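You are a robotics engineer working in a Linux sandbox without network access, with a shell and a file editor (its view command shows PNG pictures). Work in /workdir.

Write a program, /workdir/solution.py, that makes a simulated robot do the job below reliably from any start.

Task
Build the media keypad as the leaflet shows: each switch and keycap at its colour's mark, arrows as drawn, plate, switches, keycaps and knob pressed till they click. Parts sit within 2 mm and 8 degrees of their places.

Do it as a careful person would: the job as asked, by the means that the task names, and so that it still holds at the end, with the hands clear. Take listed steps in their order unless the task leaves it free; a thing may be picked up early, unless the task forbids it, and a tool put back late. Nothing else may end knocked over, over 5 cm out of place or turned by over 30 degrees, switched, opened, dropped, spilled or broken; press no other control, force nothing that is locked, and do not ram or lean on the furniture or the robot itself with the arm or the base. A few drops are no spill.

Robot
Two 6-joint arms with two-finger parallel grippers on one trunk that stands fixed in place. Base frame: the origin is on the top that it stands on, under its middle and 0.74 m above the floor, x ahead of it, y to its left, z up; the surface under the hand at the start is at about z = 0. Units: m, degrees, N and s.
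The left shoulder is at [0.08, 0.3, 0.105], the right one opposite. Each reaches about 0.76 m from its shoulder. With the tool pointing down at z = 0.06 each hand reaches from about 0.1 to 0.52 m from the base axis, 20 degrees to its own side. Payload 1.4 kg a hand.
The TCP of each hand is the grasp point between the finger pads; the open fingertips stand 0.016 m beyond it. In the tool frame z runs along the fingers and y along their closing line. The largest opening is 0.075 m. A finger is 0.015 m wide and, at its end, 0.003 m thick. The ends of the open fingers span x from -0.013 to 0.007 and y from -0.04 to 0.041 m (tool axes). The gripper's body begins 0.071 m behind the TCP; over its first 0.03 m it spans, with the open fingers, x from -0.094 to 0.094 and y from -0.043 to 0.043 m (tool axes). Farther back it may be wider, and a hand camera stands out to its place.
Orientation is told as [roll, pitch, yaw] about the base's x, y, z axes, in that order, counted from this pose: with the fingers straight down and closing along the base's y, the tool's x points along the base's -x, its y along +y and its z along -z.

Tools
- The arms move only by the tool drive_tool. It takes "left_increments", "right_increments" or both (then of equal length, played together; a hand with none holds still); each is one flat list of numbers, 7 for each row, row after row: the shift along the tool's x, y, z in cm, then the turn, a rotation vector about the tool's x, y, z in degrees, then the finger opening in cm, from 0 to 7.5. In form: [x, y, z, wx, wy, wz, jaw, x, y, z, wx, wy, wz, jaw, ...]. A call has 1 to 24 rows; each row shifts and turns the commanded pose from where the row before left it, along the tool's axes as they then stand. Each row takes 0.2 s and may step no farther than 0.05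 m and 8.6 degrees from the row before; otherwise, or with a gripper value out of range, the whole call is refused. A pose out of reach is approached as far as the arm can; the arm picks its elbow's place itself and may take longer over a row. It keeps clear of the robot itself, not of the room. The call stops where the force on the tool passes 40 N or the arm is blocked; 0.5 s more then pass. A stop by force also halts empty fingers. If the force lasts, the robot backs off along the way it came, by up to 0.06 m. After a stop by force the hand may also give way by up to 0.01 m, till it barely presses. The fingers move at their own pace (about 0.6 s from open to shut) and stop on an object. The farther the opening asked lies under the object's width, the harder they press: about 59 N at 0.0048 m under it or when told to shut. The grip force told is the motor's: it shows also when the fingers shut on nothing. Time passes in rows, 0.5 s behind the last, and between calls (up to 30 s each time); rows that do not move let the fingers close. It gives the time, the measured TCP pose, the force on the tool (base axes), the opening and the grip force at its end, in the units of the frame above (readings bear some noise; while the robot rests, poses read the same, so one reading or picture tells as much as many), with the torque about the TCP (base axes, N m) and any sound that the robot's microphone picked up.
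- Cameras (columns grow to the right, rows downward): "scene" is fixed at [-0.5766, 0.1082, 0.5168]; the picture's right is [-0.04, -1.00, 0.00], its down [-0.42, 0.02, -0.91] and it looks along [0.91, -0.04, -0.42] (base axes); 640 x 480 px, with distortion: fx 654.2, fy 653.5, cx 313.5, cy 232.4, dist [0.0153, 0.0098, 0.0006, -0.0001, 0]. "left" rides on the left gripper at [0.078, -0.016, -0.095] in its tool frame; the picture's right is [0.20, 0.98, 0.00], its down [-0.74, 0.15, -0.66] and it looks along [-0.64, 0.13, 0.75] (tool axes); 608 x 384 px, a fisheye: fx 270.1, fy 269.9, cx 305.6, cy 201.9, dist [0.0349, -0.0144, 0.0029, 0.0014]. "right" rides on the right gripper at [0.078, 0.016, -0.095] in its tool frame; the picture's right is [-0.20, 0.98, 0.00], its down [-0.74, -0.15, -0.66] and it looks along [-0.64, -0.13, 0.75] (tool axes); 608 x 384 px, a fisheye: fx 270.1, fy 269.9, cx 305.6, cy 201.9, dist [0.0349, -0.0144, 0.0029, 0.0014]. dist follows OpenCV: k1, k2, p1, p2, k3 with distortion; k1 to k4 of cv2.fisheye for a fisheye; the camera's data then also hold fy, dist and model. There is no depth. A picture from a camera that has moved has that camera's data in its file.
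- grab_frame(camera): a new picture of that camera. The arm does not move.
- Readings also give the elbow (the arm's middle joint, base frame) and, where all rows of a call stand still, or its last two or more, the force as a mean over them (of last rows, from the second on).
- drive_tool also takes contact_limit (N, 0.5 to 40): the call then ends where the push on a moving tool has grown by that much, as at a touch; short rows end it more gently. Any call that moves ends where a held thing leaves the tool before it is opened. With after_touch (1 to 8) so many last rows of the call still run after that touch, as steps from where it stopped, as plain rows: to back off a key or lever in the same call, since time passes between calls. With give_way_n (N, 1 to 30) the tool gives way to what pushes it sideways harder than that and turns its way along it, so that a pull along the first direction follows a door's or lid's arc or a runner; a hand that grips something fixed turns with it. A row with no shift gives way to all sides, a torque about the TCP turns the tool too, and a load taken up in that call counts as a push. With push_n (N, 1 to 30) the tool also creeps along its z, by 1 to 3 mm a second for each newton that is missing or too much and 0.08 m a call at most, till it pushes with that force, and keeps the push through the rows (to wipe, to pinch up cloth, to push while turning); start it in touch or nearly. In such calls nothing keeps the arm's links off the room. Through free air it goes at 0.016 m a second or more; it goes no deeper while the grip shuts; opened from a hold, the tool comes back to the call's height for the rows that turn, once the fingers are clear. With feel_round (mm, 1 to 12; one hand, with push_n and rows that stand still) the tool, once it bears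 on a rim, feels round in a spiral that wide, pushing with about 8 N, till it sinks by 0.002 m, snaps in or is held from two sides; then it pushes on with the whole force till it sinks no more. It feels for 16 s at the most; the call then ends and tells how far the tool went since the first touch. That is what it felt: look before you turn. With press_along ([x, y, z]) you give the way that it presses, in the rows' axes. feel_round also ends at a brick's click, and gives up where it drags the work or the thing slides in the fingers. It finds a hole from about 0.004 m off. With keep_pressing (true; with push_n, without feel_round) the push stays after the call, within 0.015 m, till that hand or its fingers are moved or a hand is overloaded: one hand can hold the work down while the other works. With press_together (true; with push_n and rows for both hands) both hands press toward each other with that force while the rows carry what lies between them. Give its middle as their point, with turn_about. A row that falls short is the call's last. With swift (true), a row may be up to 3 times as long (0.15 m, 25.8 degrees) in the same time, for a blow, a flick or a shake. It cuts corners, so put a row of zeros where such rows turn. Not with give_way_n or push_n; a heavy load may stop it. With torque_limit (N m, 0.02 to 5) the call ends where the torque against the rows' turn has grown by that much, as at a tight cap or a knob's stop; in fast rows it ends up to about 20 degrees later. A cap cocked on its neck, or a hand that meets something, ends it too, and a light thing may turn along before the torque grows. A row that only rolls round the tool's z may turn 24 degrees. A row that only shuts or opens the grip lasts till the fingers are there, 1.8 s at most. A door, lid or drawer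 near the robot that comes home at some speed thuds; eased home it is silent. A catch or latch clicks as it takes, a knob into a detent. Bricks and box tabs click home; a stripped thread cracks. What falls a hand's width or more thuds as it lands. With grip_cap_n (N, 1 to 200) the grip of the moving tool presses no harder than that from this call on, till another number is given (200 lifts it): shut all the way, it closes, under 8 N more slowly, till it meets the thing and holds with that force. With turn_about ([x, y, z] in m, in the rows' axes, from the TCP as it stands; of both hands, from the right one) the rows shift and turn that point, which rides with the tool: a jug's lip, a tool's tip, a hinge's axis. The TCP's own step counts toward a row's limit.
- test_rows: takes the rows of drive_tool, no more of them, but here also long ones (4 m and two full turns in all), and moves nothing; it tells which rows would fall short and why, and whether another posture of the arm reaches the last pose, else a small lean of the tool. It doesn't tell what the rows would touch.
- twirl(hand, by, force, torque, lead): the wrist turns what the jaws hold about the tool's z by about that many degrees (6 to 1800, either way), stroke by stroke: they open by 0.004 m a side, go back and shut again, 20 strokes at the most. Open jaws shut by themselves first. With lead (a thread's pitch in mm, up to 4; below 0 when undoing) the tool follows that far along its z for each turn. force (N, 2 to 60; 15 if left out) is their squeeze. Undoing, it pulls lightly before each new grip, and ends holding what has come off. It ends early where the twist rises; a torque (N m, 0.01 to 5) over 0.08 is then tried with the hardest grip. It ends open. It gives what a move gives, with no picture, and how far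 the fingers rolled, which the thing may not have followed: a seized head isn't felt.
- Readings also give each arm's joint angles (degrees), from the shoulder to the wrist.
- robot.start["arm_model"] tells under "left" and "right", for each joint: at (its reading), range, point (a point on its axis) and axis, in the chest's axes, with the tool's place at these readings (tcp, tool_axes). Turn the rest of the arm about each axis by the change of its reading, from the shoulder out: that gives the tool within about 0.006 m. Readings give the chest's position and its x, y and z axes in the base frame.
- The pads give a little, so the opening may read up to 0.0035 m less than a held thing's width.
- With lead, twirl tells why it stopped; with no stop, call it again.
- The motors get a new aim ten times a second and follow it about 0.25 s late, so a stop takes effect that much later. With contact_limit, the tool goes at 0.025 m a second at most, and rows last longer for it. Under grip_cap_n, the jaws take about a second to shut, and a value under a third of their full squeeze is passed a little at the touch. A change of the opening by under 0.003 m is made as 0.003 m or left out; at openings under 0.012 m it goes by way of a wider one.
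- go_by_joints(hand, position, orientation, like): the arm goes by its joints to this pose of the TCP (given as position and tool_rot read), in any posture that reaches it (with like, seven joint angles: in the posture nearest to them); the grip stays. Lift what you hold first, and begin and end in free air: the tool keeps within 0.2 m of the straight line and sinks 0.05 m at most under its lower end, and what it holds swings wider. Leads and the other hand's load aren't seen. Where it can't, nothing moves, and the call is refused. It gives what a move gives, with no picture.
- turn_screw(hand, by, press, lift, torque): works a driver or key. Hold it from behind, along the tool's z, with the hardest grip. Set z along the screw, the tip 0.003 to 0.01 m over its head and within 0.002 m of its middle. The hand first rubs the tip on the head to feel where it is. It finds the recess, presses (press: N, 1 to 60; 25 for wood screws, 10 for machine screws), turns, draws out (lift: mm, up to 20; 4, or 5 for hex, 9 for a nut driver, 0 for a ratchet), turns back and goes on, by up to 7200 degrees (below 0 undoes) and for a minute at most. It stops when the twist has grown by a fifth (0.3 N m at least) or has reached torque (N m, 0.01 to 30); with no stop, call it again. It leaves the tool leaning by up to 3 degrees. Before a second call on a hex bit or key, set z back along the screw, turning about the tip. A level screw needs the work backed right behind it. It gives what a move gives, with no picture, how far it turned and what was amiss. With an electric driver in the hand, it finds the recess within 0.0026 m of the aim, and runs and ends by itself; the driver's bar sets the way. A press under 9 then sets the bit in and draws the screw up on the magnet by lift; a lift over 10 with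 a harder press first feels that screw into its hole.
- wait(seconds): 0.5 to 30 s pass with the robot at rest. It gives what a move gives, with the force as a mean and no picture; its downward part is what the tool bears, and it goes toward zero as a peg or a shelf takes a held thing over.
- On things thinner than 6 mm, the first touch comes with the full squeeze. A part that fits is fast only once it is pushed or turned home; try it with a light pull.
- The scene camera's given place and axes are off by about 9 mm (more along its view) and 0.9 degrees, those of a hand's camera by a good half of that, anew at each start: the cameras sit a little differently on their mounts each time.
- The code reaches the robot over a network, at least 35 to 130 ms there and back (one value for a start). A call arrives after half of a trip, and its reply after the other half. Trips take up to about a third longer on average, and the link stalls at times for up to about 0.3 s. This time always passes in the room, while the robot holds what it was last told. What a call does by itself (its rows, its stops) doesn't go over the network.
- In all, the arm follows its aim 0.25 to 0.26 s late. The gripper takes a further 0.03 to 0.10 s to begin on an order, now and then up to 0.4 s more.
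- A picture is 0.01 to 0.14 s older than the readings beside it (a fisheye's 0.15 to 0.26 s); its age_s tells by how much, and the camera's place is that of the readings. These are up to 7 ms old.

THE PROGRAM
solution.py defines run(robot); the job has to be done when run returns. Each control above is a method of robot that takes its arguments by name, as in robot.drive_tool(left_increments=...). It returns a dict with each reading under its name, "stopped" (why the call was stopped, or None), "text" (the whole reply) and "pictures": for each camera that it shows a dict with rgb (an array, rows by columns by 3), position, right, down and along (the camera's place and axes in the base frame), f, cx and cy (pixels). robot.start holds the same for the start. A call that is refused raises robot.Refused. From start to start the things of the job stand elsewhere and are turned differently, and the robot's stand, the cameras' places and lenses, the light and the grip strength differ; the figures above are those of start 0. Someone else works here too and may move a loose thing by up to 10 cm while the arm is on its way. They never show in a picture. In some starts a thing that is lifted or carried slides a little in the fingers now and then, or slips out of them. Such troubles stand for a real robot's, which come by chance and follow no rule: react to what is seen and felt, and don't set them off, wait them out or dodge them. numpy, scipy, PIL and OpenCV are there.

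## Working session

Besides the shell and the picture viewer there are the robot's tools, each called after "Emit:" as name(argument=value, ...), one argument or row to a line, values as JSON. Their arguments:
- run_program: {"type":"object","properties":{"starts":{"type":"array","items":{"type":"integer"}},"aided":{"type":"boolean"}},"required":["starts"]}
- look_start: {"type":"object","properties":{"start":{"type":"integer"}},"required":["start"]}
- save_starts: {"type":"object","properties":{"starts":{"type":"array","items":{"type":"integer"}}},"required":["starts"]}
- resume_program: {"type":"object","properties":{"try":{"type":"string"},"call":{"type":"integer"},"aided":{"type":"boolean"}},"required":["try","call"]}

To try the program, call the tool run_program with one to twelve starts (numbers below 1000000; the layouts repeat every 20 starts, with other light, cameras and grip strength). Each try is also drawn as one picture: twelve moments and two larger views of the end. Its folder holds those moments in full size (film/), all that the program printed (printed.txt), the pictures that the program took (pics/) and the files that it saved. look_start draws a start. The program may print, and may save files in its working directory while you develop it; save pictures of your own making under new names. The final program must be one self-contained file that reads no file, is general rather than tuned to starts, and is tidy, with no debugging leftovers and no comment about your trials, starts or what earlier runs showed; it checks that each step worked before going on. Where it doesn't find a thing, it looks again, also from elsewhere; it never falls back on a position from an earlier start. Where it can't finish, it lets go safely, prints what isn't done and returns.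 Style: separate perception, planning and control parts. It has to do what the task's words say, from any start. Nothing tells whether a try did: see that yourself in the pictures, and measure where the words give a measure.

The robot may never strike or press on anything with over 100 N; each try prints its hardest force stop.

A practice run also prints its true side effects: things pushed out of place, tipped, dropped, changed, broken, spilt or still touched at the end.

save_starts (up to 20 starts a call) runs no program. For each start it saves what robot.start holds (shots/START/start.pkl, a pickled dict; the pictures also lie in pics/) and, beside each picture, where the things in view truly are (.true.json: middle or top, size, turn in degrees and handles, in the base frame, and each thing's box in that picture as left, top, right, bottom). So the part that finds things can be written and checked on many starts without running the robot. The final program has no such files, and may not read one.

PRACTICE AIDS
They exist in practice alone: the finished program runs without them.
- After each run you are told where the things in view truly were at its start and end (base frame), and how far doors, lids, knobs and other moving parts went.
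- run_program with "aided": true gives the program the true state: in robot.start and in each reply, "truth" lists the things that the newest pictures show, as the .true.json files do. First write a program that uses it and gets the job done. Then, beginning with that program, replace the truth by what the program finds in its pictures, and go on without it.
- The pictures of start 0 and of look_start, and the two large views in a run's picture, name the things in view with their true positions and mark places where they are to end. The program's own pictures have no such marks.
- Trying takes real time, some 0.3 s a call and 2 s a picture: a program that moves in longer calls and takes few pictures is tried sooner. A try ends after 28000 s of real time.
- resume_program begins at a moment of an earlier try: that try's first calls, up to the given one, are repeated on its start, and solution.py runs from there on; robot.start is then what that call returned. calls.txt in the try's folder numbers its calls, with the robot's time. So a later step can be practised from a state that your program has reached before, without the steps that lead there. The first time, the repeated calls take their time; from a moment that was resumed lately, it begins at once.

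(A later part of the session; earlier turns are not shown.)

View /workdir/runs/016_start0/film.png

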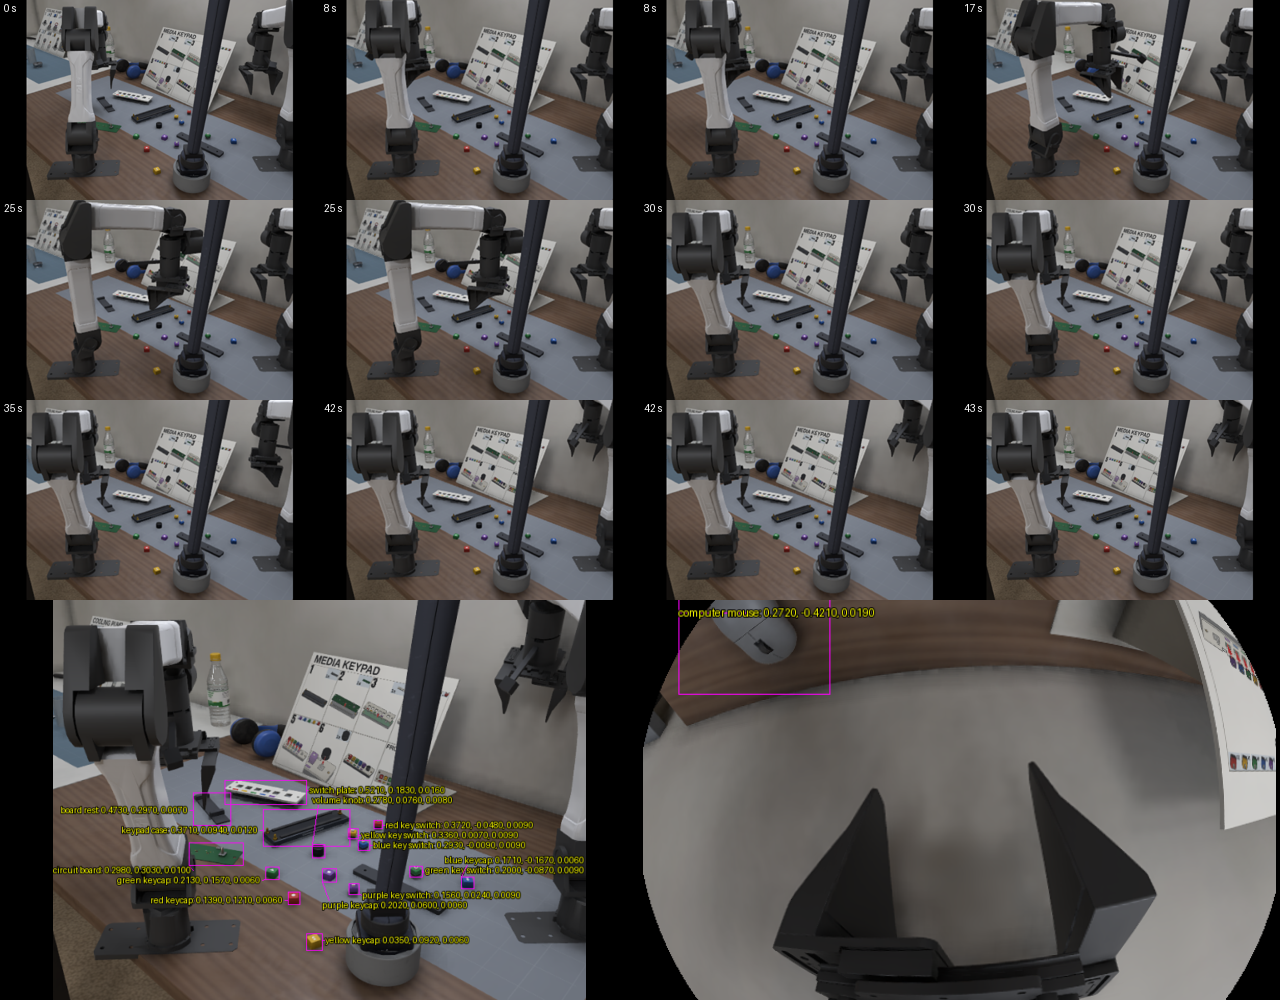

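```bash
cd /workdir; wc -l src/*.py; cat src/a_geometry.py src/b_shapes.py
```

```text
  188 src/a_geometry.py
  233 src/b_shapes.py
  208 src/c_view.py
  233 src/d_belief.py
  396 src/e_sight.py
  215 src/f_plan.py
  124 src/h_control.py
  276 src/i_job.py
 1873 total
"""Builds the media keypad: board, plate, five switches, five keycaps and the knob.

Lengths are in mm and angles in degrees unless said otherwise. A pose is a 4x4 matrix.
A twist is a shift and a rotation vector (rad) about a frame's own origin, in its parent's axes.
"""
import itertools
from dataclasses import dataclass

import cv2
import numpy as np
from scipy.linalg import block_diag
from scipy.spatial import ConvexHull
from scipy.spatial.transform import Rotation

# ======================================================================================
# Geometry
# ======================================================================================

DEG = np.pi / 180
X, Y, Z = np.eye(3)
POINTING_DOWN = np.diag([-1.0, 1.0, -1.0])


def spin(vector):
    """Rotation matrix of a rotation vector (rad)."""
    return cv2.Rodrigues(np.array(vector, float))[0]


def spin_about(axis, angles):
    """Rotation matrices about the axis of that number, for one angle (rad) or a stack of them."""
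    cross = np.cross(np.eye(3), np.eye(3)[axis])
    angles = np.asarray(angles)[..., None, None]
    return np.eye(3) + np.sin(angles) * cross + (1 - np.cos(angles)) * cross @ cross


def spin_vector(rotation):
    return Rotation.from_matrix(rotation).as_rotvec()


def pose(position=(0, 0, 0), rotation=None):
    matrix = np.eye(4)
    matrix[:3, 3] = position
    if rotation is not None:
        matrix[:3, :3] = rotation
    return matrix


def turn(axis, degrees):
    return pose(rotation=spin(axis * degrees * DEG))


def shift(x=0.0, y=0.0, z=0.0):
    return pose((x, y, z))


def inverse(frame):
    return pose(-frame[:3, :3].T @ frame[:3, 3], frame[:3, :3].T)


def apply(frame, points):
    """Points in the parent of one frame, or of each of a stack of frames."""
    if frame.ndim == 2:
        return np.asarray(points, float) @ frame[:3, :3].T + frame[:3, 3]
    return points @ frame[:, :3, :3].transpose(0, 2, 1) + frame[:, None, :3, 3]


def moved(frame, twist):
    return pose(frame[:3, 3] + twist[:3], spin(twist[3:]) @ frame[:3, :3])


def twist_between(start, end):
    return np.r_[end[:3, 3] - start[:3, 3], spin_vector(end[:3, :3] @ start[:3, :3].T)]


def gap(start, end):
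    """Distance and angle between two poses."""
    twist = twist_between(start, end)
    return np.linalg.norm(twist[:3]), np.linalg.norm(twist[3:]) / DEG


def carried_twist(lever):
    """Matrix that takes a body's twist to the twist of a frame at that lever from its origin."""
    matrix = np.eye(6)
    matrix[:3, 3:] = np.cross(np.eye(3), lever).T
    return matrix


def twist_axes(rotation):
    return np.kron(np.eye(2), rotation)


def unit(vectors):
    return vectors / (np.linalg.norm(vectors, axis=-1, keepdims=True) + 1e-12)


def spread(shifts, turns):
    """Covariance of a twist from its standard deviations in mm and degrees."""
    return np.diag(np.r_[np.ones(3) * shifts, np.ones(3) * turns * DEG] ** 2)


def ramp(values, low, high):
    """Rises from 0 at low to 1 at high."""
    return np.clip((values - low) / (high - low), 0, 1)


def tilt(frames):
    """Angle between the vertical and the z axis of a frame, or of each of a stack of them."""
    return np.arccos(frames[..., 2, 2].clip(-1, 1)) / DEG


def distance_to_segment(points, start, end):
    along = end - start
    share = (((points - start) * along).sum(-1, keepdims=True) / (along * along).sum(-1, keepdims=True)).clip(0, 1)
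    return np.linalg.norm(points - start - share * along, axis=-1)


class Solid:
    """A convex body of one tone, with convex holes through it. With no step its edges are not looked for."""

    def __init__(self, tone, vertices, holes=(), step=1.5):
        self.tone, self.step = tone, step
        self.vertices = np.array(vertices, float)
        self.holes = [Solid(tone, hole, step=step and min(step, 2.5)) for hole in holes]
        self.centre = self.vertices.mean(0)
        self.radius = np.linalg.norm(self.vertices - self.centre, axis=1).max()
        hull = ConvexHull(self.vertices)
        self.planes = hull.equations[np.unique(hull.equations.round(4), axis=0, return_index=True)[1]]
        edges = [np.delete(hull.simplices[face], corner)
                 for face, neighbours in enumerate(hull.neighbors)
                 for corner, other in enumerate(neighbours)
                 if other > face and hull.equations[face, :3] @ hull.equations[other, :3] < 0.9999]
        self.samples = self._sample(np.array(edges), step)

    def placed(self, frame, step):
        return Solid(self.tone, apply(frame, self.vertices), [apply(frame, hole.vertices) for hole in self.holes], step)

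    def _sample(self, edges, step):
        """Points along the edges, as the edge's two vertices, the share of the way and the count."""
        lengths = np.linalg.norm(self.vertices[edges[:, 1]] - self.vertices[edges[:, 0]], axis=1)
        counts = (np.maximum(1, np.round(lengths / (step or 1))) * (lengths > 0.3) * bool(step)).astype(int)
        shares = np.array([(k + 0.5) / n for n in counts for k in range(n)])
        return (*np.repeat(edges, counts, axis=0).T, shares, np.repeat(counts, counts))

    def edge_points(self):
        """Points on all edges, and the piece of edge that each stands for."""
        first, second, shares, counts = self.samples
        along = self.vertices[second] - self.vertices[first]
        own = (self.vertices[first] + shares[:, None] * along, along / counts[:, None])
        return [np.vstack(part) for part in zip(own, *(hole.edge_points() for hole in self.holes))]

    def _span(self, eye, rays):
        slope = rays @ self.planes[:, :3].T
        slope[slope == 0] = 1e-12
        reach = -(self.planes[:, :3] @ eye + self.planes[:, 3]) / slope
        return np.where(slope < 0, reach, 0).max(1), np.where(slope > 0, reach, np.inf).min(1)

    def depth(self, eye, rays):
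        """How far each ray goes till it meets the solid; infinite where it misses."""
        depth = np.full(len(rays), np.inf)
        offset = self.centre - eye
        near = np.flatnonzero(offset @ offset - (rays @ offset) ** 2 < self.radius ** 2)
        if len(near):
            enter, leave = self._span(eye, rays[near])
            for hole in self.holes:
                start, end = hole._span(eye, rays[near])
                enter = np.where((start <= enter + 1e-4) & (enter < end), end + 1e-4, enter)
            depth[near] = np.where(enter < leave, enter, np.inf)
        return depth


def ring(radius, z, x=0.0, y=0.0, sides=16):
    angles = np.arange(sides) * 2 * np.pi / sides
    radius = radius / np.cos(np.pi / sides) ** (2 / 3)
    return np.c_[x + radius * np.cos(angles), y + radius * np.sin(angles), np.full(sides, z)]


def rectangle(half_x, half_y, z, x=0.0, y=0.0, corner=0.0):
    """Outline of a level rectangle with rounded corners."""
    angles = np.array([0, 45, 90]) * DEG if corner else np.zeros(1)
    quarter = np.c_[half_x + corner * (np.cos(angles) - 1), half_y + corner * (np.sin(angles) - 1)]
    outline = np.vstack([quarter * signs for signs in itertools.product((1, -1), repeat=2)])
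    return np.c_[outline + (x, y), np.full(len(outline), z)]


def prism(outline, height):
    return np.vstack([outline, outline + height * Z])


# ======================================================================================
# The parts and the robot, as known beforehand
# ======================================================================================
# The keypad's x points toward the knob and the colour marks lie at -y. Each part's origin
# is the middle of its lowest face when it stands as it will in the keypad.

COLOURS = ("red", "yellow", "green", "blue", "purple")
KEY_X = dict(zip(COLOURS, (-64, -41, -18, 5, 28)))
KNOB_X = 58
PINS = ((-81, 15), (-81, -15), (81, 0))
G = dict(cl=87.4, cw=22.6, cb=3, ct=12, cr=15.3, nr=3.7, nz=15.4, pr=2.2, pz=21.8, ptr=0.8, pt=24, rl=72, ry=15.6, rw=3.5, cc=1.5, bl=88, bw=23.95, bt=1.4, bc=3, bh=2.88, bk=2.27, eh=6, ez=6.6, sr=3, sz=19, pth=5.1, win0=7.3, mz=0.03, pl=89, pw=26, pc=3.5, win=7.17, ph=2.92, mw=6.96, mh=2.95, my=-19, n0=34, n1=46, ny=15, por=1.9, poz=3, lo0=6.6, lo1=6.97, loc=0.94, fz=7.56, fl=7.68, fc=0, ft=1.09, h0=7.66, h1=6.58, hc=1.84, hz=13.95, st=2.63, stc=0, stz=17.98, k0=9.03, k1=7.71, kc0=2.23, kc1=1.95, kz=10.93, dot=3.1, sq=2.85, t0=-2.18, t1=3.28, th=4.25, d0=-4.04, d1=-0.29, d2=0.23, d3=4.04, dh=2.88, kr=10.66, kh=14.9, kt=10.4, kth=14.4)


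def bore(radius, height, x, y=0):
    return prism(ring(radius, 0, x, y, 12), height)


def case_shape():
    solids = [Solid("black", prism(rectangle(G['cl'], G['cw'], G['cb'], corner=G['cc']), G['ct'] - G['cb']), step=4)]
    solids += [Solid("black", prism(rectangle(G['rl'], G['rw'], G['ct'], y=y), G['cr'] - G['ct']), step=8) for y in (-G['ry'], G['ry'])]
    solids.append(Solid("black", prism(rectangle(88, 23.5, 0), 4), step=None))
    for x, y in PINS:
        solids.append(Solid("brass", prism(ring(G['nr'], G['ct'], x, y, 12), G['nz'] - G['ct'])))
        solids.append(Solid("brass", np.vstack([ring(G['pr'], G['nz'], x, y, 12), ring(G['pr'], G['pz'], x, y, 12), ring(G['ptr'], G['pt'], x, y, 12)])))
    return solids


def board_shape():
    holes = [bore(G['bh'], G['bt'], *pin) for pin in PINS] + [bore(G['bk'], G['bt'], x) for x in KEY_X.values()]
    return [Solid("board", prism(rectangle(G['bl'], G['bw'], 0, corner=G['bc']), G['bt']), holes, step=4),
            Solid("steel", prism(rectangle(G['eh'], G['eh'], G['bt'], KNOB_X), G['ez'] - G['bt']), step=None),
            Solid("steel", prism(ring(G['sr'], G['ez'], KNOB_X, 0, 12), G['sz'] - G['ez'])),
            Solid("steel", prism(rectangle(4.5, 3.7, G['bt'], 40, 20.5), 3.2), step=None)]


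def plate_shape():
    low = 5 - G['pth']
    holes = [prism(ring(G['ph'], low, *pin, 12), G['pth']) for pin in PINS]
    holes += [np.vstack([rectangle(G['win0'], G['win0'], low, x), rectangle(G['win'], G['win'], 5, x)]) for x in (*KEY_X.values(), KNOB_X)]
    holes.append(prism(rectangle((G['n1'] - G['n0']) / 2, 6, low, (G['n1'] + G['n0']) / 2, G['ny'] + 6), G['pth']))
    marks = [Solid(colour, prism(rectangle(G['mw'], G['mh'], 5, x, G['my']), G['mz']), step=3) for colour, x in KEY_X.items()]
    return [Solid("white", prism(rectangle(G['pl'], G['pw'], low, corner=G['pc']), G['pth']), holes, step=4), *marks]


def taper(low_half, low_z, high_half, high_z, corner):
    return np.vstack([rectangle(low_half, low_half, low_z, corner=corner), rectangle(high_half, high_half, high_z, corner=corner)])


def switch_shape(colour):
    return [Solid("black", prism(ring(G['por'], 0, sides=8), G['poz'])),
            Solid("black", taper(G['lo0'], G['poz'], G['lo1'], G['fz'], G['loc'])),
            Solid(colour, taper(G['fl'], G['fz'], G['fl'], G['fz'] + G['ft'], G['fc'])),
            Solid(colour, taper(G['h0'], G['fz'] + G['ft'], G['h1'], G['hz'], G['hc'])),
            Solid("white", taper(G['st'], G['hz'], G['st'], G['stz'], G['stc']), step=1.2)]


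def keycap_shape(colour):
    top = G['kz']

    def arrow(back, tip, half):
        return np.array([(back, -half, top), (back, half, top), (tip, 0, top)])

    double = [arrow(G['d0'], G['d1'], G['dh']), arrow(G['d2'], G['d3'], G['dh'])]
    signs = {"red": [ring(G['dot'], top, sides=12)], "yellow": [part * (-1, 1, 1) for part in double],
             "green": [arrow(G['t0'], G['t1'], G['th'])], "blue": double, "purple": [rectangle(G['sq'], G['sq'], top)]}
    body = np.vstack([rectangle(G['k0'], G['k0'], 0, corner=G['kc0']), rectangle(G['k1'], G['k1'], top, corner=G['kc1'])])
    return [Solid(colour, body), *(Solid("white", prism(sign, 0.05), step=1.2) for sign in signs[colour])]


def knob_shape():
    return [Solid("black", np.vstack([ring(G['kr'], 0, sides=24), ring(G['kr'], G['kth'], sides=24), ring(G['kt'], G['kh'], sides=24)]), step=2.5)]


# One finger in the tool's frame, with its pad at y = 0: its cross sections from tip to root.
TIP_X, TIP_Z = 1.5, 15.5
FINGER = ([(6.9, 0, TIP_Z), (6.9, 2.8, TIP_Z), (-3.9, 0, TIP_Z), (-3.9, 2.8, TIP_Z), (-15.7, 0, 2.6)],
          [(7.05, 0.86, -11.7), (7.05, 7.5, -11.7), (-28.7, 0.86, -11.7), (-28.7, 4, -11.7)],
          [(7, 3.4, -53.9), (7, 25.2, -53.9), (-66.3, 3.4, -53.9), (-66.3, 8, -53.9)],
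          [(7, 4.4, -78.4), (7, 25, -78.4), (-86, 4.4, -78.4), (-86, 12, -78.4)])


def fingers_shape(opening):
    return [Solid("finger", (np.array(low + high) + opening / 2 * Y) * (1, side, 1), step=3)
            for side in (1, -1) for low, high in zip(FINGER, FINGER[1:])]


def hand_probes(opening):
    """Points on the outside of the fingers, the gripper's body, the camera and the wrist."""
    heights = (-78.4, -53.9, -11.7, 2.6, TIP_Z)
    sections = [(7, 25, -86, 12), (7, 25, -66, 8), (7, 7.5, -29, 4), (7, 5, -16, 2), (7, 2.8, -3.9, 2.8)]
    finger = [(7, 0, TIP_Z), (-3.9, 0, TIP_Z), (-16, 0, 2.6)]
    for z in (TIP_Z, 9, 2.6, -4.5, -12, -25, -40, -54, -71):
        corners = np.array([np.interp(z, heights, values) for values in zip(*sections)])
        finger += [(*point, z) for point in np.linspace(corners[:2], corners[2:], 4)]
    finger = np.array(finger) + opening / 2 * Y
    boxes = (((-92, 10), (-45, 0, 45), (-72, -101)), ((63, 97), (-33, 33), (-83, -117)), ((-80, -8), (-36, 36), (-140, -210)))
    return np.vstack([finger, finger * (1, -1, 1), *(list(itertools.product(*box)) for box in boxes)])


def hand_balls(opening, sign):
    """Centres and radii of the balls that the robot keeps clear of itself."""
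    finger = np.array([(0, 0, 8, 11), (-10, -1, -31, 26), (-13, 8, -65, 29), (-78, 10, -63, 24)]) + (0, opening / 2, 0, 0)
    balls = np.vstack([finger, finger * (1, -1, 1, 1), (-43, 0, -119, 32), (-48, 0, -180, 43), (84, sign * 19, -115, 20)])
    return balls[:, :3], balls[:, 3]


@dataclass
class Design:
    """What the leaflet tells of a part, and how it is handled."""

    name: str
    solids: list
    tone: str               # the colour by which it is spotted
    seat: tuple = ()        # its origin in the keypad
    turns: tuple = (0,)     # the turns about its upright at which it looks the same
    rests: tuple = ()       # the other ways in which it may lie, as turns about its x and y
    widths: dict = None     # for each turn of the fingers about its upright, the width between them
    grip: tuple = ()        # the point that is gripped
    floor: float = 0        # how low the fingers may reach on it
    rim: float = 0          # how high over its seat it is caught when the aim is off
    force: float = 0        # the hardest push (N) to make it click; none where it only lies in place

    def resting(self):
        """Its poses on a level top, upright first."""
        points = np.vstack([solid.vertices for solid in self.solids])
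        frames = [turn(X, roll) @ turn(Y, pitch) for roll, pitch in ((0, 0), *self.rests)]
        return [shift(z=-apply(frame, points)[:, 2].min()) @ frame for frame in frames]

    def grasps(self):
        """Tool poses in its frame, with their widths. However the tool is pitched, it reaches to the floor."""
        for yaw, width in self.widths.items():
            for pitch in range(-180, 180, 15):
                slant = abs((pitch + 45) % 90 - 45) * DEG
                depth = (self.grip[2] - self.floor - 5.4 * np.sin(slant)) / np.cos(slant)
                axes = turn(Z, yaw) @ pose(rotation=POINTING_DOWN) @ turn(Y, pitch)
                yield shift(*self.grip) @ axes @ shift(-TIP_X, 0, depth - TIP_Z), width


def designs():
    """The case, then the other parts in the leaflet's order."""
    quarters = (0, 90, 180, 270)
    yield Design("keypad case", case_shape(), "brass")
    yield Design("circuit board", board_shape(), "green", (0, 0, 15.4), rests=((0, 12), (0, -12), (0, 25), (0, -25)),
                 widths=dict.fromkeys(quarters, 12), grip=(KNOB_X, 0, 4.5), floor=2.8, rim=8.6)
    yield Design("switch plate", plate_shape(), "white", (0, 0, 17),
                 widths={0: 52, 180: 52}, grip=(0, 0, 2.5), floor=0.8, rim=7, force=32)
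    for colour, x in KEY_X.items():
        yield Design(colour + " key switch", switch_shape(colour), colour, (x, 0, 14.44), quarters, ((0, 99),),
                     widths=dict.fromkeys(quarters, 15.4), grip=(0, 0, 11.5), floor=9, rim=4.6, force=20)
    for colour, x in KEY_X.items():
        yield Design(colour + " keycap", keycap_shape(colour), colour, (x, 0, 30.3),
                     quarters if colour in ("red", "purple") else (0,), ((97, 0), (-97, 0), (0, 97), (0, -97), (180, 0)),
                     widths=dict.fromkeys(quarters, 17.5), grip=(0, 0, 5.5), floor=3.5, rim=2.2, force=24)
    twelfths = tuple(range(0, 360, 30))
    yield Design("volume knob", knob_shape(), "black", (KNOB_X, 0, 24), twelfths, ((0, 90),),
                 widths=dict.fromkeys(twelfths, 21.3), grip=(0, 0, 7.5), floor=5, rim=10.5, force=32)


class Chain:
    """The links of one arm: swivel, shoulder, elbow, wrist pitch, wrist yaw and roll."""

    LOW = np.array([-148, -88, 2, -88, 2, -118.0])
    HIGH = np.array([173, 118, 175, 88, 178, 118.0])
    SHOULDER = np.array([20, 0, 105.0])
    UPPER, FORE, BEND, WRIST = 264.0, 252.25, 13.77, 74.5
    TOOL = np.array([44, 0, 165.9])
    PARKED = np.array([0, -20, 115, 82, 90, 0.0])

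    def __init__(self, side):
        self.sign = 1 if side == "right" else -1
        self.foot = np.array([60, -self.sign * 300.0, 0])

    def skeleton(self, joints):
        """Places of the shoulder, the elbow and the two wrist axes, for one set of joint angles or a stack."""
        swivel, shoulder, elbow, pitch = np.moveaxis(joints, -1, 0)[:4, ..., None] * DEG
        outward = np.cos(swivel) * X + self.sign * np.sin(swivel) * Y
        slopes = (shoulder, shoulder + elbow - self.BEND * DEG, shoulder + elbow + pitch)
        points = [self.foot + self.SHOULDER[0] * outward + self.SHOULDER[2] * Z]
        for length, slope in zip((self.UPPER, self.FORE, self.WRIST), slopes):
            points.append(points[-1] + length * (np.sin(slope) * outward + np.cos(slope) * Z))
        return points

    def tool(self, joints):
        swivel, shoulder, elbow, pitch, yaw, roll = np.moveaxis(joints, -1, 0) * DEG
        axes = (spin_about(2, self.sign * swivel) @ spin_about(1, shoulder + elbow + pitch)
                @ spin_about(0, self.sign * (yaw - np.pi / 2)) @ spin_about(2, self.sign * roll))
        tools = np.tile(np.eye(4), (*np.shape(swivel), 1, 1))
        tools[..., :3, :3], tools[..., :3, 3] = axes, self.skeleton(joints)[-1] + axes @ self.TOOL
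        return tools

    def slopes(self, joints, point=(0, 0, 0)):
        """Twist of a point of the tool per degree of each joint."""
        here, *nudged = self.tool(np.vstack([joints, joints + 0.01 * np.eye(6)])) @ pose(point)
        return np.array([twist_between(here, there) for there in nudged]).T / 0.01

    def joints(self, tools):
        """Joint angles for one tool pose or a stack of them; NaN where out of reach."""
        axes = tools[..., :3, :3]
        wrist = tools[..., :3, 3] - axes @ self.TOOL - self.foot
        swivel = np.arctan2(wrist[..., 1], wrist[..., 0])
        cos, sin = np.cos(swivel)[..., None], np.sin(swivel)[..., None]
        ahead = cos * axes[..., 0, :] + sin * axes[..., 1, :]
        aside = cos * axes[..., 1, :] - sin * axes[..., 0, :]
        slope = np.arctan2(ahead[..., 2], axes[..., 2, 2]) % (2 * np.pi)
        out = np.hypot(wrist[..., 0], wrist[..., 1]) - self.SHOULDER[0] - self.WRIST * np.sin(slope)
        up = wrist[..., 2] - self.SHOULDER[2] - self.WRIST * np.cos(slope)
        fold = (out ** 2 + up ** 2 - self.UPPER ** 2 - self.FORE ** 2) / (2 * self.UPPER * self.FORE)
        fold = np.arccos(np.where(np.abs(fold) < 1, fold, np.nan))
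        shoulder = np.arctan2(out, up) - np.arctan2(self.FORE * np.sin(fold), self.UPPER + self.FORE * np.cos(fold))
        elbow = fold + self.BEND * DEG
        yaw = np.pi / 2 - self.sign * np.arcsin(aside[..., 2].clip(-1, 1))
        roll = self.sign * np.arctan2(aside[..., 0], aside[..., 1])
        return np.stack([self.sign * swivel, shoulder, elbow, slope - shoulder - elbow, yaw, roll], -1) / DEG

    def margin(self, joints):
        """Degrees left to the nearest joint limit or to a stretched elbow."""
        low = np.maximum(self.LOW, (-180, -180, self.BEND + 12, -180, 0, -180))
        return np.nan_to_num(np.minimum(joints - low, self.HIGH - joints).min(-1), nan=-90)

    def clearance(self, joints, centres, radii):
        """Room left between balls on the tool and the robot itself, the other arm being parked."""
        shoulder, elbow, wrist, _ = (point[:, None] for point in self.skeleton(joints))
        hand = apply(self.tool(joints), centres)
        balls = np.concatenate([hand, wrist, (2 * wrist + elbow) / 3], 1) * (1, -self.sign, 1)
        capsules = (((0, 0, 0), (0, 0, 22), 53), ((7, 0, 74), (-257, 0, 674), 23),
                    ((65, 220, 40), (65, 380, 40), 32), ((65, -220, 40), (65, -380, 40), 32),
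                    ((80, -300, 105), (-10, -300, 353), 50), ((210, -300, 160), (215, -300, 250), 60),
                    ((215, -300, 260), (215, -300, 400), 105))
        room = np.min([distance_to_segment(balls, np.array(start), np.array(end)) - radius
                       for start, end, radius in capsules], axis=0) - np.r_[radii, 40, 35]
        return np.minimum(room.min(1), (distance_to_segment(hand, shoulder, elbow) - radii - 43).min(1))
```

```bash
cd /workdir; cat src/c_view.py src/d_belief.py
```

```text
# ======================================================================================
# Perception: pictures and the fitting of shapes to them
# ======================================================================================

HUES = {"red": (1.0, 0.16, 0.14), "yellow": (1.0, 0.72, 0.05), "green": (0.2, 1.0, 0.35),
        "blue": (0.15, 0.42, 1.0), "purple": (0.6, 0.22, 1.0), "board": (0.2, 1.0, 0.45),
        "brass": (1.0, 0.7, 0.1)}
CHROMA = {tone: unit(np.array(rgb) - np.mean(rgb)) for tone, rgb in HUES.items()}
TONES = [*HUES, "white", "black", "steel", "finger", None]
NOTHING = TONES.index(None)


def contrast(inner, outer):
    """Weights on red, green and blue that give more on the inner tone than on the outer one."""
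    grey = np.full(3, 0.58)
    if inner in CHROMA or outer in CHROMA:
        weights = CHROMA.get(inner, 0) - CHROMA.get(outer, 0)
        return unit(weights + 0.7 * grey * ((inner == "white") - (outer == "white")))
    rank = {"black": 0, "finger": 1, None: 2, "steel": 2, "white": 3}
    return grey * np.sign(rank[inner] - rank[outer])


CONTRAST = np.array([[contrast(inner, outer) for outer in TONES] for inner in TONES])


class View:
    """A picture of a hand's fisheye camera, down to the row where the gripper's body begins."""

    def __init__(self, picture):
        self.rgb = picture["rgb"].astype(np.float32)
        self.focal = np.array([picture["f"], picture["fy"]])
        self.centre = np.array([picture["cx"], picture["cy"]])
        self.lens = np.r_[np.array(picture["dist"])[::-1], 1.0]
        self.size = np.array([self.rgb.shape[1], self.centre[1] + 0.38 * self.focal[1]])

    def project(self, points):
        radius = np.hypot(points[..., 0], points[..., 1]) + 1e-12
        angle = np.arctan2(radius, points[..., 2])
        scale = angle * np.polyval(self.lens, angle ** 2) / radius
        return points[..., :2] * scale[..., None] * self.focal + self.centre

    def rays(self, pixels):
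        flat = (np.asarray(pixels, float) - self.centre) / self.focal
        bent = np.linalg.norm(flat, axis=-1, keepdims=True) + 1e-12
        angle = bent
        for _ in range(6):
            angle = bent / np.polyval(self.lens, angle ** 2)
        return np.concatenate([flat * np.sin(angle) / bent, np.cos(angle)], -1)

    def shows(self, pixels, margin=4):
        within = np.linalg.norm((pixels - self.centre) / self.focal, axis=-1) < 1.08
        return within & ((pixels > margin) & (pixels < self.size - 1 - margin)).all(-1)

    def sample(self, pixels, image=None):
        pixels = pixels.astype(np.float32)
        image = self.rgb if image is None else image
        return cv2.remap(image, pixels[..., 0], pixels[..., 1], cv2.INTER_CUBIC)


def cast(scene, rays):
    """Follows rays from the camera into a scene of (solids, pose). Gives depth, tone and entry."""
    depth = np.full(len(rays), np.inf)
    tone = np.full(len(rays), NOTHING)
    entry = np.full(len(rays), -1)
    for index, (solids, frame) in enumerate(scene):
        eye, local = inverse(frame)[:3, 3], rays @ frame[:3, :3]
        for solid in solids:
            found = solid.depth(eye, local)
            nearer = found < depth
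            depth[nearer], tone[nearer], entry[nearer] = found[nearer], TONES.index(solid.tone), index
    return depth, tone, entry


class Outline:
    """The points of a shape at which a picture should show a clean step from one tone to another."""

    CLEAR = 1.8

    def __init__(self, view, solids, frame, others=()):
        self.view = view
        parts = [solid.edge_points() for solid in solids]
        points, pieces = (np.vstack(part) for part in zip(*parts))
        own = np.concatenate([np.full(len(p), TONES.index(s.tone)) for s, (p, _) in zip(solids, parts)])
        seen = apply(frame, points)
        across = unit(np.cross(seen, pieces @ frame[:3, :3].T))
        scene = [(solids, frame), *others]
        index = np.flatnonzero(view.shows(view.project(seen)))

        def tones(reach):
            return [cast(scene, unit(unit(seen[index]) + side * reach * across[index]))[1] for side in (-1, 1)]

        low, high = tones(2e-5)
        step = (low != high) & ((low == own[index]) | (high == own[index]))
        index, low, high = index[step], low[step], high[step]
        wide_low, wide_high = tones(self.CLEAR / view.focal[0])
        clean = (wide_low == low) & (wide_high == high) & CONTRAST[low, high].any(1)
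        self.index, self.low, self.high = index[clean], low[clean], high[clean]
        self.points, self.pieces = points[self.index], pieces[self.index]
        self.weights = CONTRAST[self.high, self.low]

    def __len__(self):
        return len(self.points)

    def place(self, frame):
        """Pixels, their normals toward the second tone, lengths, and movement per twist of the shape."""
        seen = apply(frame, self.points)
        pieces = self.pieces @ frame[:3, :3].T
        pixels = self.view.project(seen)
        slopes = np.stack([self.view.project(seen + 0.01 * axis) - pixels for axis in (X, Y, Z)], -1) / 0.01
        along = np.einsum("nij,nj->ni", slopes, pieces)
        normals = unit(along)[:, ::-1] * (-1, 1)
        pull = np.einsum("ni,nij->nj", normals, slopes)
        jacobian = np.c_[pull, np.cross(seen - frame[:3, 3], pull)]
        return pixels, normals, np.linalg.norm(along, axis=1), jacobian

    def across(self, pixels, normals, offsets):
        """Colours at these offsets along each normal."""
        line = pixels[:, None] + offsets[:, None] * normals[:, None]
        aside = 0.8 * normals[:, None, ::-1] * (-1, 1)
        return sum(self.view.sample(line + k * aside) for k in (-1, 0, 1)) / 3

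    def adapt(self, pixels, normals):
        """Turns the weights toward the steps that the picture shows, since shadows drain colours.

        Gives the expected part of each step.
        """
        colours = self.across(pixels, normals, np.array([-2.2, -1.4, 1.4, 2.2]))
        steps = (colours[:, 2:] - colours[:, :2]).mean(1)
        usual = CONTRAST[self.high, self.low]
        expected = (steps * usual).sum(1)
        self.weights = unit(steps + 3 * usual * expected.clip(0)[:, None])
        return expected

    def search(self, pixels, normals, reach):
        """Looks along each normal for the step. Gives its offset in pixels and its strength."""
        offsets = np.arange(-reach - 1.25, reach + 1.26, 0.25)
        profile = np.einsum("nsc,nc->ns", self.across(pixels, normals, offsets), self.weights)
        steps, offsets = profile[:, 6:] - profile[:, :-6], offsets[3:-3]
        before, here, after = steps[:, :-4], steps[:, 2:-2], steps[:, 4:]
        peaks = np.where((here >= before) & (here >= after), here, 0)
        best = np.argmax(np.sqrt(peaks.clip(0)) * np.exp(-0.5 * (offsets[2:-2] / (0.8 * reach)) ** 2), 1)
        before, here, after, strength = (a[np.arange(len(best)), best] for a in (before, here, after, peaks))
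        fine = 0.25 * (after - before) / np.maximum(2 * here - before - after, 1e-6)
        return offsets[2:-2][best] + fine.clip(-0.5, 0.5), strength.clip(0)


class Fit:
    """A shape's pose in a camera's frame, fitted to the picture from a guess with a covariance."""

    def __init__(self, view, solids, guess, covariance, others=(), start=None, reaches=(4, 3, 2, 1.8, 1.5, 1.5)):
        self.pose = guess if start is None else start
        self.information, self.gradient = np.zeros((6, 6)), np.zeros(6)
        self.support = self.likeness = self.length = 0.0
        prior = np.linalg.inv(covariance + spread(1e-3, 1e-3))
        for stage, reach in enumerate(reaches):
            if stage in (0, 2):
                self.outline = Outline(view, solids, self.pose, others)
            if len(self.outline) < 6:
                self.support = self.likeness = self.length = 0.0
                return
            self._step(reach, prior, twist_between(guess, self.pose))

    def _step(self, reach, prior, drift):
        pixels, normals, lengths, jacobian = self.outline.place(self.pose)
        lengths = lengths.clip(0, 5)
        if reach < 2:
            self.likeness = lengths[self.outline.adapt(pixels, normals) > 4].sum() / lengths.sum()
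        offsets, strength = self.outline.search(pixels, normals, reach)
        trust = lengths / 3 / (0.15 ** 2 + (3.0 / (strength + 1e-3)) ** 2) * (strength > 5)
        twist = np.zeros(6)
        for scale in np.geomspace(reach, reach / 4, 5):
            weights = trust / (1 + ((offsets - jacobian @ twist) / scale) ** 2) ** 2 * min(1, 2.25 / reach ** 2)
            self.information = jacobian.T @ (weights[:, None] * jacobian)
            twist = np.linalg.solve(self.information + prior, jacobian.T @ (weights * offsets) - prior @ drift)
        self.misses = offsets - jacobian @ twist
        self.gradient = jacobian.T @ (weights * self.misses)
        self.agrees = (np.abs(self.misses) < 0.7) & (strength > 6)
        self.length = lengths.sum()
        self.support = lengths[self.agrees].sum() / self.length
        self.pose = moved(self.pose, twist)


SCATTER = np.vstack([np.zeros(6), np.random.default_rng(0).standard_normal((1499, 6))])


def hunt(view, solids, guess, covariance, others=()):
    """Coarse to fine search for the pose, within a covariance, whose outline meets the most steps."""
    outline = Outline(view, solids, guess, others)
    if len(outline) < 6:
        return guess
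    _, normals, _, jacobian = outline.place(guess)
    root = np.linalg.cholesky(covariance + spread(1e-3, 1e-3))
    width = np.sqrt(((jacobian @ root) ** 2).sum(1).mean())
    few = slice(None, None, 1 + len(outline) // 90)
    while width > 1.0:
        reach = max(1.2, 0.25 * width)
        image = cv2.GaussianBlur(view.rgb, (0, 0), 0.6 * reach)
        twists = 1.3 * SCATTER @ root.T
        levers = outline.points[few] @ guess[:3, :3].T
        pixels = view.project(guess[:3, 3] + levers + twists[:, None, :3] + np.cross(twists[:, None, 3:], levers))
        across = reach * normals[few]
        steps = ((view.sample(pixels + across, image) - view.sample(pixels - across, image)) * outline.weights[few]).sum(-1)
        scores = (steps / (np.abs(steps) + 15) * view.shows(pixels)).mean(1) - 0.002 * (SCATTER ** 2).sum(1)
        guess = moved(guess, twists[scores.argmax()])
        root, width = 0.35 * root, 0.35 * width
    return guess


# ======================================================================================
# Perception: what is believed about the arms and the parts
# ======================================================================================


def tool_pose(position, angles):
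    return pose(position, Rotation.from_euler("xyz", angles, degrees=True).as_matrix() @ POINTING_DOWN)


def read_pose(reply, side):
    return tool_pose(np.array(reply[side + "_position"]) * 1000, reply[side + "_tool_rot"])


def read_joints(reply, side, chain):
    """The joint readings, sharpened by the pose reading since both are rounded."""
    joints = np.delete(reply[side + "_joint angles"], 2)
    slopes, trust = chain.slopes(joints), np.linalg.inv(spread(0.06, 0.04))
    miss = twist_between(chain.tool(joints), read_pose(reply, side))
    return joints + np.linalg.solve(slopes.T @ trust @ slopes + np.eye(6) / 0.03 ** 2, slopes.T @ trust @ miss)


class Belief:
    """One Kalman filter over the arms' errors and the parts' poses. Each member owns a block of it."""

    def __init__(self):
        self.members = []
        self.covariance = np.zeros((0, 0))

    def join(self, member, covariance):
        size = len(self.covariance)
        member.block = np.arange(size, size + len(covariance))
        self.members.append(member)
        self.covariance = np.pad(self.covariance, (0, len(covariance)))
        self.loosen(member.block, covariance)

    def blank(self):
        return np.zeros((6, len(self.covariance)))

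    def loosen(self, block, covariance):
        self.covariance[np.ix_(block, block)] += covariance

    def replace(self, block, jacobian, covariance):
        """Makes a block a linear function of the whole state, plus noise."""
        change = np.eye(len(self.covariance))
        change[block] = jacobian
        self.covariance = change @ self.covariance @ change.T
        self.loosen(block, covariance)

    def doubt(self, jacobian):
        return jacobian @ self.covariance @ jacobian.T

    def learn(self, jacobian, information, gradient):
        """Takes in a measurement of jacobian @ state, given as information and information @ miss."""
        gain = self.covariance @ jacobian.T @ np.linalg.inv(np.eye(len(jacobian)) + information @ self.doubt(jacobian))
        change = gain @ gradient
        self.covariance = self.covariance - gain @ information @ jacobian @ self.covariance
        self.covariance = (self.covariance + self.covariance.T) / 2
        for member in self.members:
            member.correct(change[member.block])


class Hand:
    """Where a hand and its camera truly are, given what the motors read.

    Its state is an offset and a gain for each joint, the play of the swivel, the twist of the
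    arm's foot, a wobble for what these leave unexplained near the present posture, and the
    camera's seat on the tool.
    """

    USUAL = np.array([0, 40, 90, 55, 90, 0.0])
    WOBBLE = spread(0.5, 0.15)
    PLAY = 0.15

    def __init__(self, belief, side, start):
        self.belief, self.side, self.chain = belief, side, Chain(side)
        self.joints = read_joints(start, side, self.chain)
        self.opening = start[side + "_grip_width"] * 1000
        self.fingers = fingers_shape(self.opening)
        picture = start["pictures"][side]
        axes = Rotation.from_matrix(np.array([picture[key] for key in ("right", "down", "along")]).T)
        self.seat = inverse(read_pose(start, side)) @ pose(np.array(picture["position"]) * 1000, axes.as_matrix())
        self.errors = np.r_[np.zeros(12), self.PLAY, np.zeros(6)]
        self.wobble = np.zeros(6)
        self.slack = 0.0
        joint_doubt = np.diag(np.r_[1, 0.5, 0.5, 2, 2, 2, np.full(6, 0.004), 0.02] ** 2)
        belief.join(self, block_diag(joint_doubt, spread((7, 7, 3), 0.6), self.WOBBLE, spread(5, 0.35)))
        self.wobble_block, self.seat_block = self.block[19:25], self.block[25:]

    def correct(self, change):
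        self.errors += change[:19]
        self.wobble += change[19:25]
        self.seat = moved(self.seat, change[25:])

    def read(self, reply):
        before, self.joints = self.joints, read_joints(reply, self.side, self.chain)
        opening = reply[self.side + "_grip_width"] * 1000
        if abs(opening - self.opening) > 0.15:
            self.opening, self.fingers = opening, fingers_shape(opening)
        distance, angle = gap(self.chain.tool(before), self.chain.tool(self.joints))
        if distance > 0.25 or angle > 0.15:
            self.slack = np.clip(self.slack - (self.joints[0] - before[0]) / self.PLAY, -1, 1)
            keep = np.exp(-0.03 - distance / 200 - angle / 60)
            self.wobble *= keep
            fade = self.belief.blank()
            fade[:, self.wobble_block] = keep * np.eye(6)
            self.belief.replace(self.wobble_block, fade, (1 - keep ** 2) * self.WOBBLE)

    def _foot_error(self, errors):
        return moved(pose(self.chain.foot), errors[13:]) @ pose(-self.chain.foot)

    def _true_pose(self, joints, errors):
        joints = joints + errors[:6] + errors[6:12] * (joints - self.USUAL)
        joints[0] += errors[12] * self.slack
        return moved(self._foot_error(errors) @ self.chain.tool(joints), self.wobble)

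    @property
    def pose(self):
        return self._true_pose(self.joints, self.errors)

    @property
    def camera(self):
        return self.pose @ self.seat

    def tools_at(self, joints):
        """Where the tool would truly be at these readings."""
        return self._foot_error(self.errors) @ self.chain.tool(joints + self.errors[:6] + self.errors[6:12] * (joints - self.USUAL))

    def joints_for(self, tools):
        """What the joints should read for the tool to be truly at a pose."""
        joints = self.chain.joints(inverse(self._foot_error(self.errors)) @ tools)
        return self.USUAL + (joints - self.errors[:6] - self.USUAL) / (1 + self.errors[6:12])

    def joints_near(self, tool, point, free=(0, 1, 2, 3, 4, 5)):
        """The same for a pose close by. With four free joints, only a point's place and the yaw are met."""
        joints, free = self.joints.copy(), list(free)
        rows = [0, 1, 2, 5] if len(free) == 4 else slice(None)
        for _ in range(3):
            miss = twist_between(self._true_pose(joints, self.errors) @ pose(point), tool @ pose(point))
            joints[free] += np.linalg.solve(self.chain.slopes(joints, point)[rows][:, free], miss[rows])
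        return joints

    def jacobian(self):
        """The tool's twist per change of the state."""
        here, jacobian = self.pose, self.belief.blank()
        for index, nudge in zip(self.block, 1e-4 * np.eye(19)):
            jacobian[:, index] = twist_between(here, self._true_pose(self.joints, self.errors + nudge)) / 1e-4
        jacobian[:, self.wobble_block] = np.eye(6)
        return jacobian

    def riding(self, frame, block):
        """Pose and Jacobian in the room of a frame that rides on the tool."""
        tool = self.pose
        jacobian = carried_twist(tool[:3, :3] @ frame[:3, 3]) @ self.jacobian()
        jacobian[:, block] = twist_axes(tool[:3, :3])
        return tool @ frame, jacobian


def relative(base, other):
    """Pose and Jacobian of one frame in another, from those of both in the room."""
    (base_pose, base_jacobian), (other_pose, other_jacobian) = base, other
    difference = other_jacobian - carried_twist(other_pose[:3, 3] - base_pose[:3, 3]) @ base_jacobian
    return inverse(base_pose) @ other_pose, twist_axes(base_pose[:3, :3].T) @ difference


class Part:
    """A part of the keypad. Its frame is told in the room, or in the tool of the hand that holds it."""

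    def __init__(self, belief, design):
        self.belief, self.design, self.name = belief, design, design.name
        self.frame = self.holder = self.last_seen = None
        self.solids = design.solids
        self.points = np.vstack([solid.vertices for solid in self.solids])
        self.radius = np.linalg.norm(self.points, axis=1).max()
        self.large = self.radius > 50
        belief.join(self, np.zeros((6, 6)))

    def correct(self, change):
        if self.frame is not None:
            self.frame = moved(self.frame, change)

    @property
    def pose(self):
        return self.holder.pose @ self.frame if self.holder else self.frame

    def contour(self):
        """A coarse grid of points over the box around it."""
        spans = zip(self.points.min(0), self.points.max(0))
        return np.array(list(itertools.product(*(np.linspace(low, high, int((high - low) / 25) + 2) for low, high in spans))))

    def located(self):
        if self.holder:
            return self.holder.riding(self.frame, self.block)
        jacobian = self.belief.blank()
        jacobian[:, self.block] = np.eye(6)
        return self.frame, jacobian

    def put(self, frame, covariance):
        self.frame, self.holder = frame, None
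        self.belief.replace(self.block, self.belief.blank(), covariance)

    def pass_to(self, hand, covariance):
        """Tells the part in another hand's frame, or in the room's."""
        place = self.located()
        self.frame, jacobian = relative((hand.pose, hand.jacobian()), place) if hand else place
        self.holder = hand
        self.belief.replace(self.block, jacobian, covariance)


    def grip(self, hand, grasp):
        """Passes the part to a hand whose pads have centred it and squared it up."""
        self.pass_to(hand, spread((0.4, 2, 0.4), (2, 2, 4)))
        pinch = apply(grasp, (TIP_X, 0, TIP_Z))
        miss = twist_between(self.frame, inverse(grasp))
        miss[1] = -apply(self.frame, pinch)[1]
        jacobian = self.belief.blank()
        jacobian[:, self.block] = np.eye(6)
        jacobian[1, self.block] = carried_twist(self.frame[:3, :3] @ pinch)[1]
        information = np.diag([0, 1 / 0.3, 0, 1 / (1.5 * DEG), 0, 1 / DEG]) ** 2
        self.belief.learn(jacobian, information, information @ miss)

    def loosen(self, shifts, turns):
        self.belief.loosen(self.block, spread(shifts, turns))

    def forget(self):
        self.last_seen, self.frame, self.holder = self.pose[:3, 3], None, None

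    def take_on(self, part, frame):
        """Makes a mounted part a piece of this one. A large part covers what lies below, except the pins."""
        if part.large:
            self.solids = [solid.placed(np.eye(4), solid.step if solid.tone == "brass" else None) for solid in self.solids]
        self.solids = self.solids + [solid.placed(frame, solid.step) for solid in part.solids]
```

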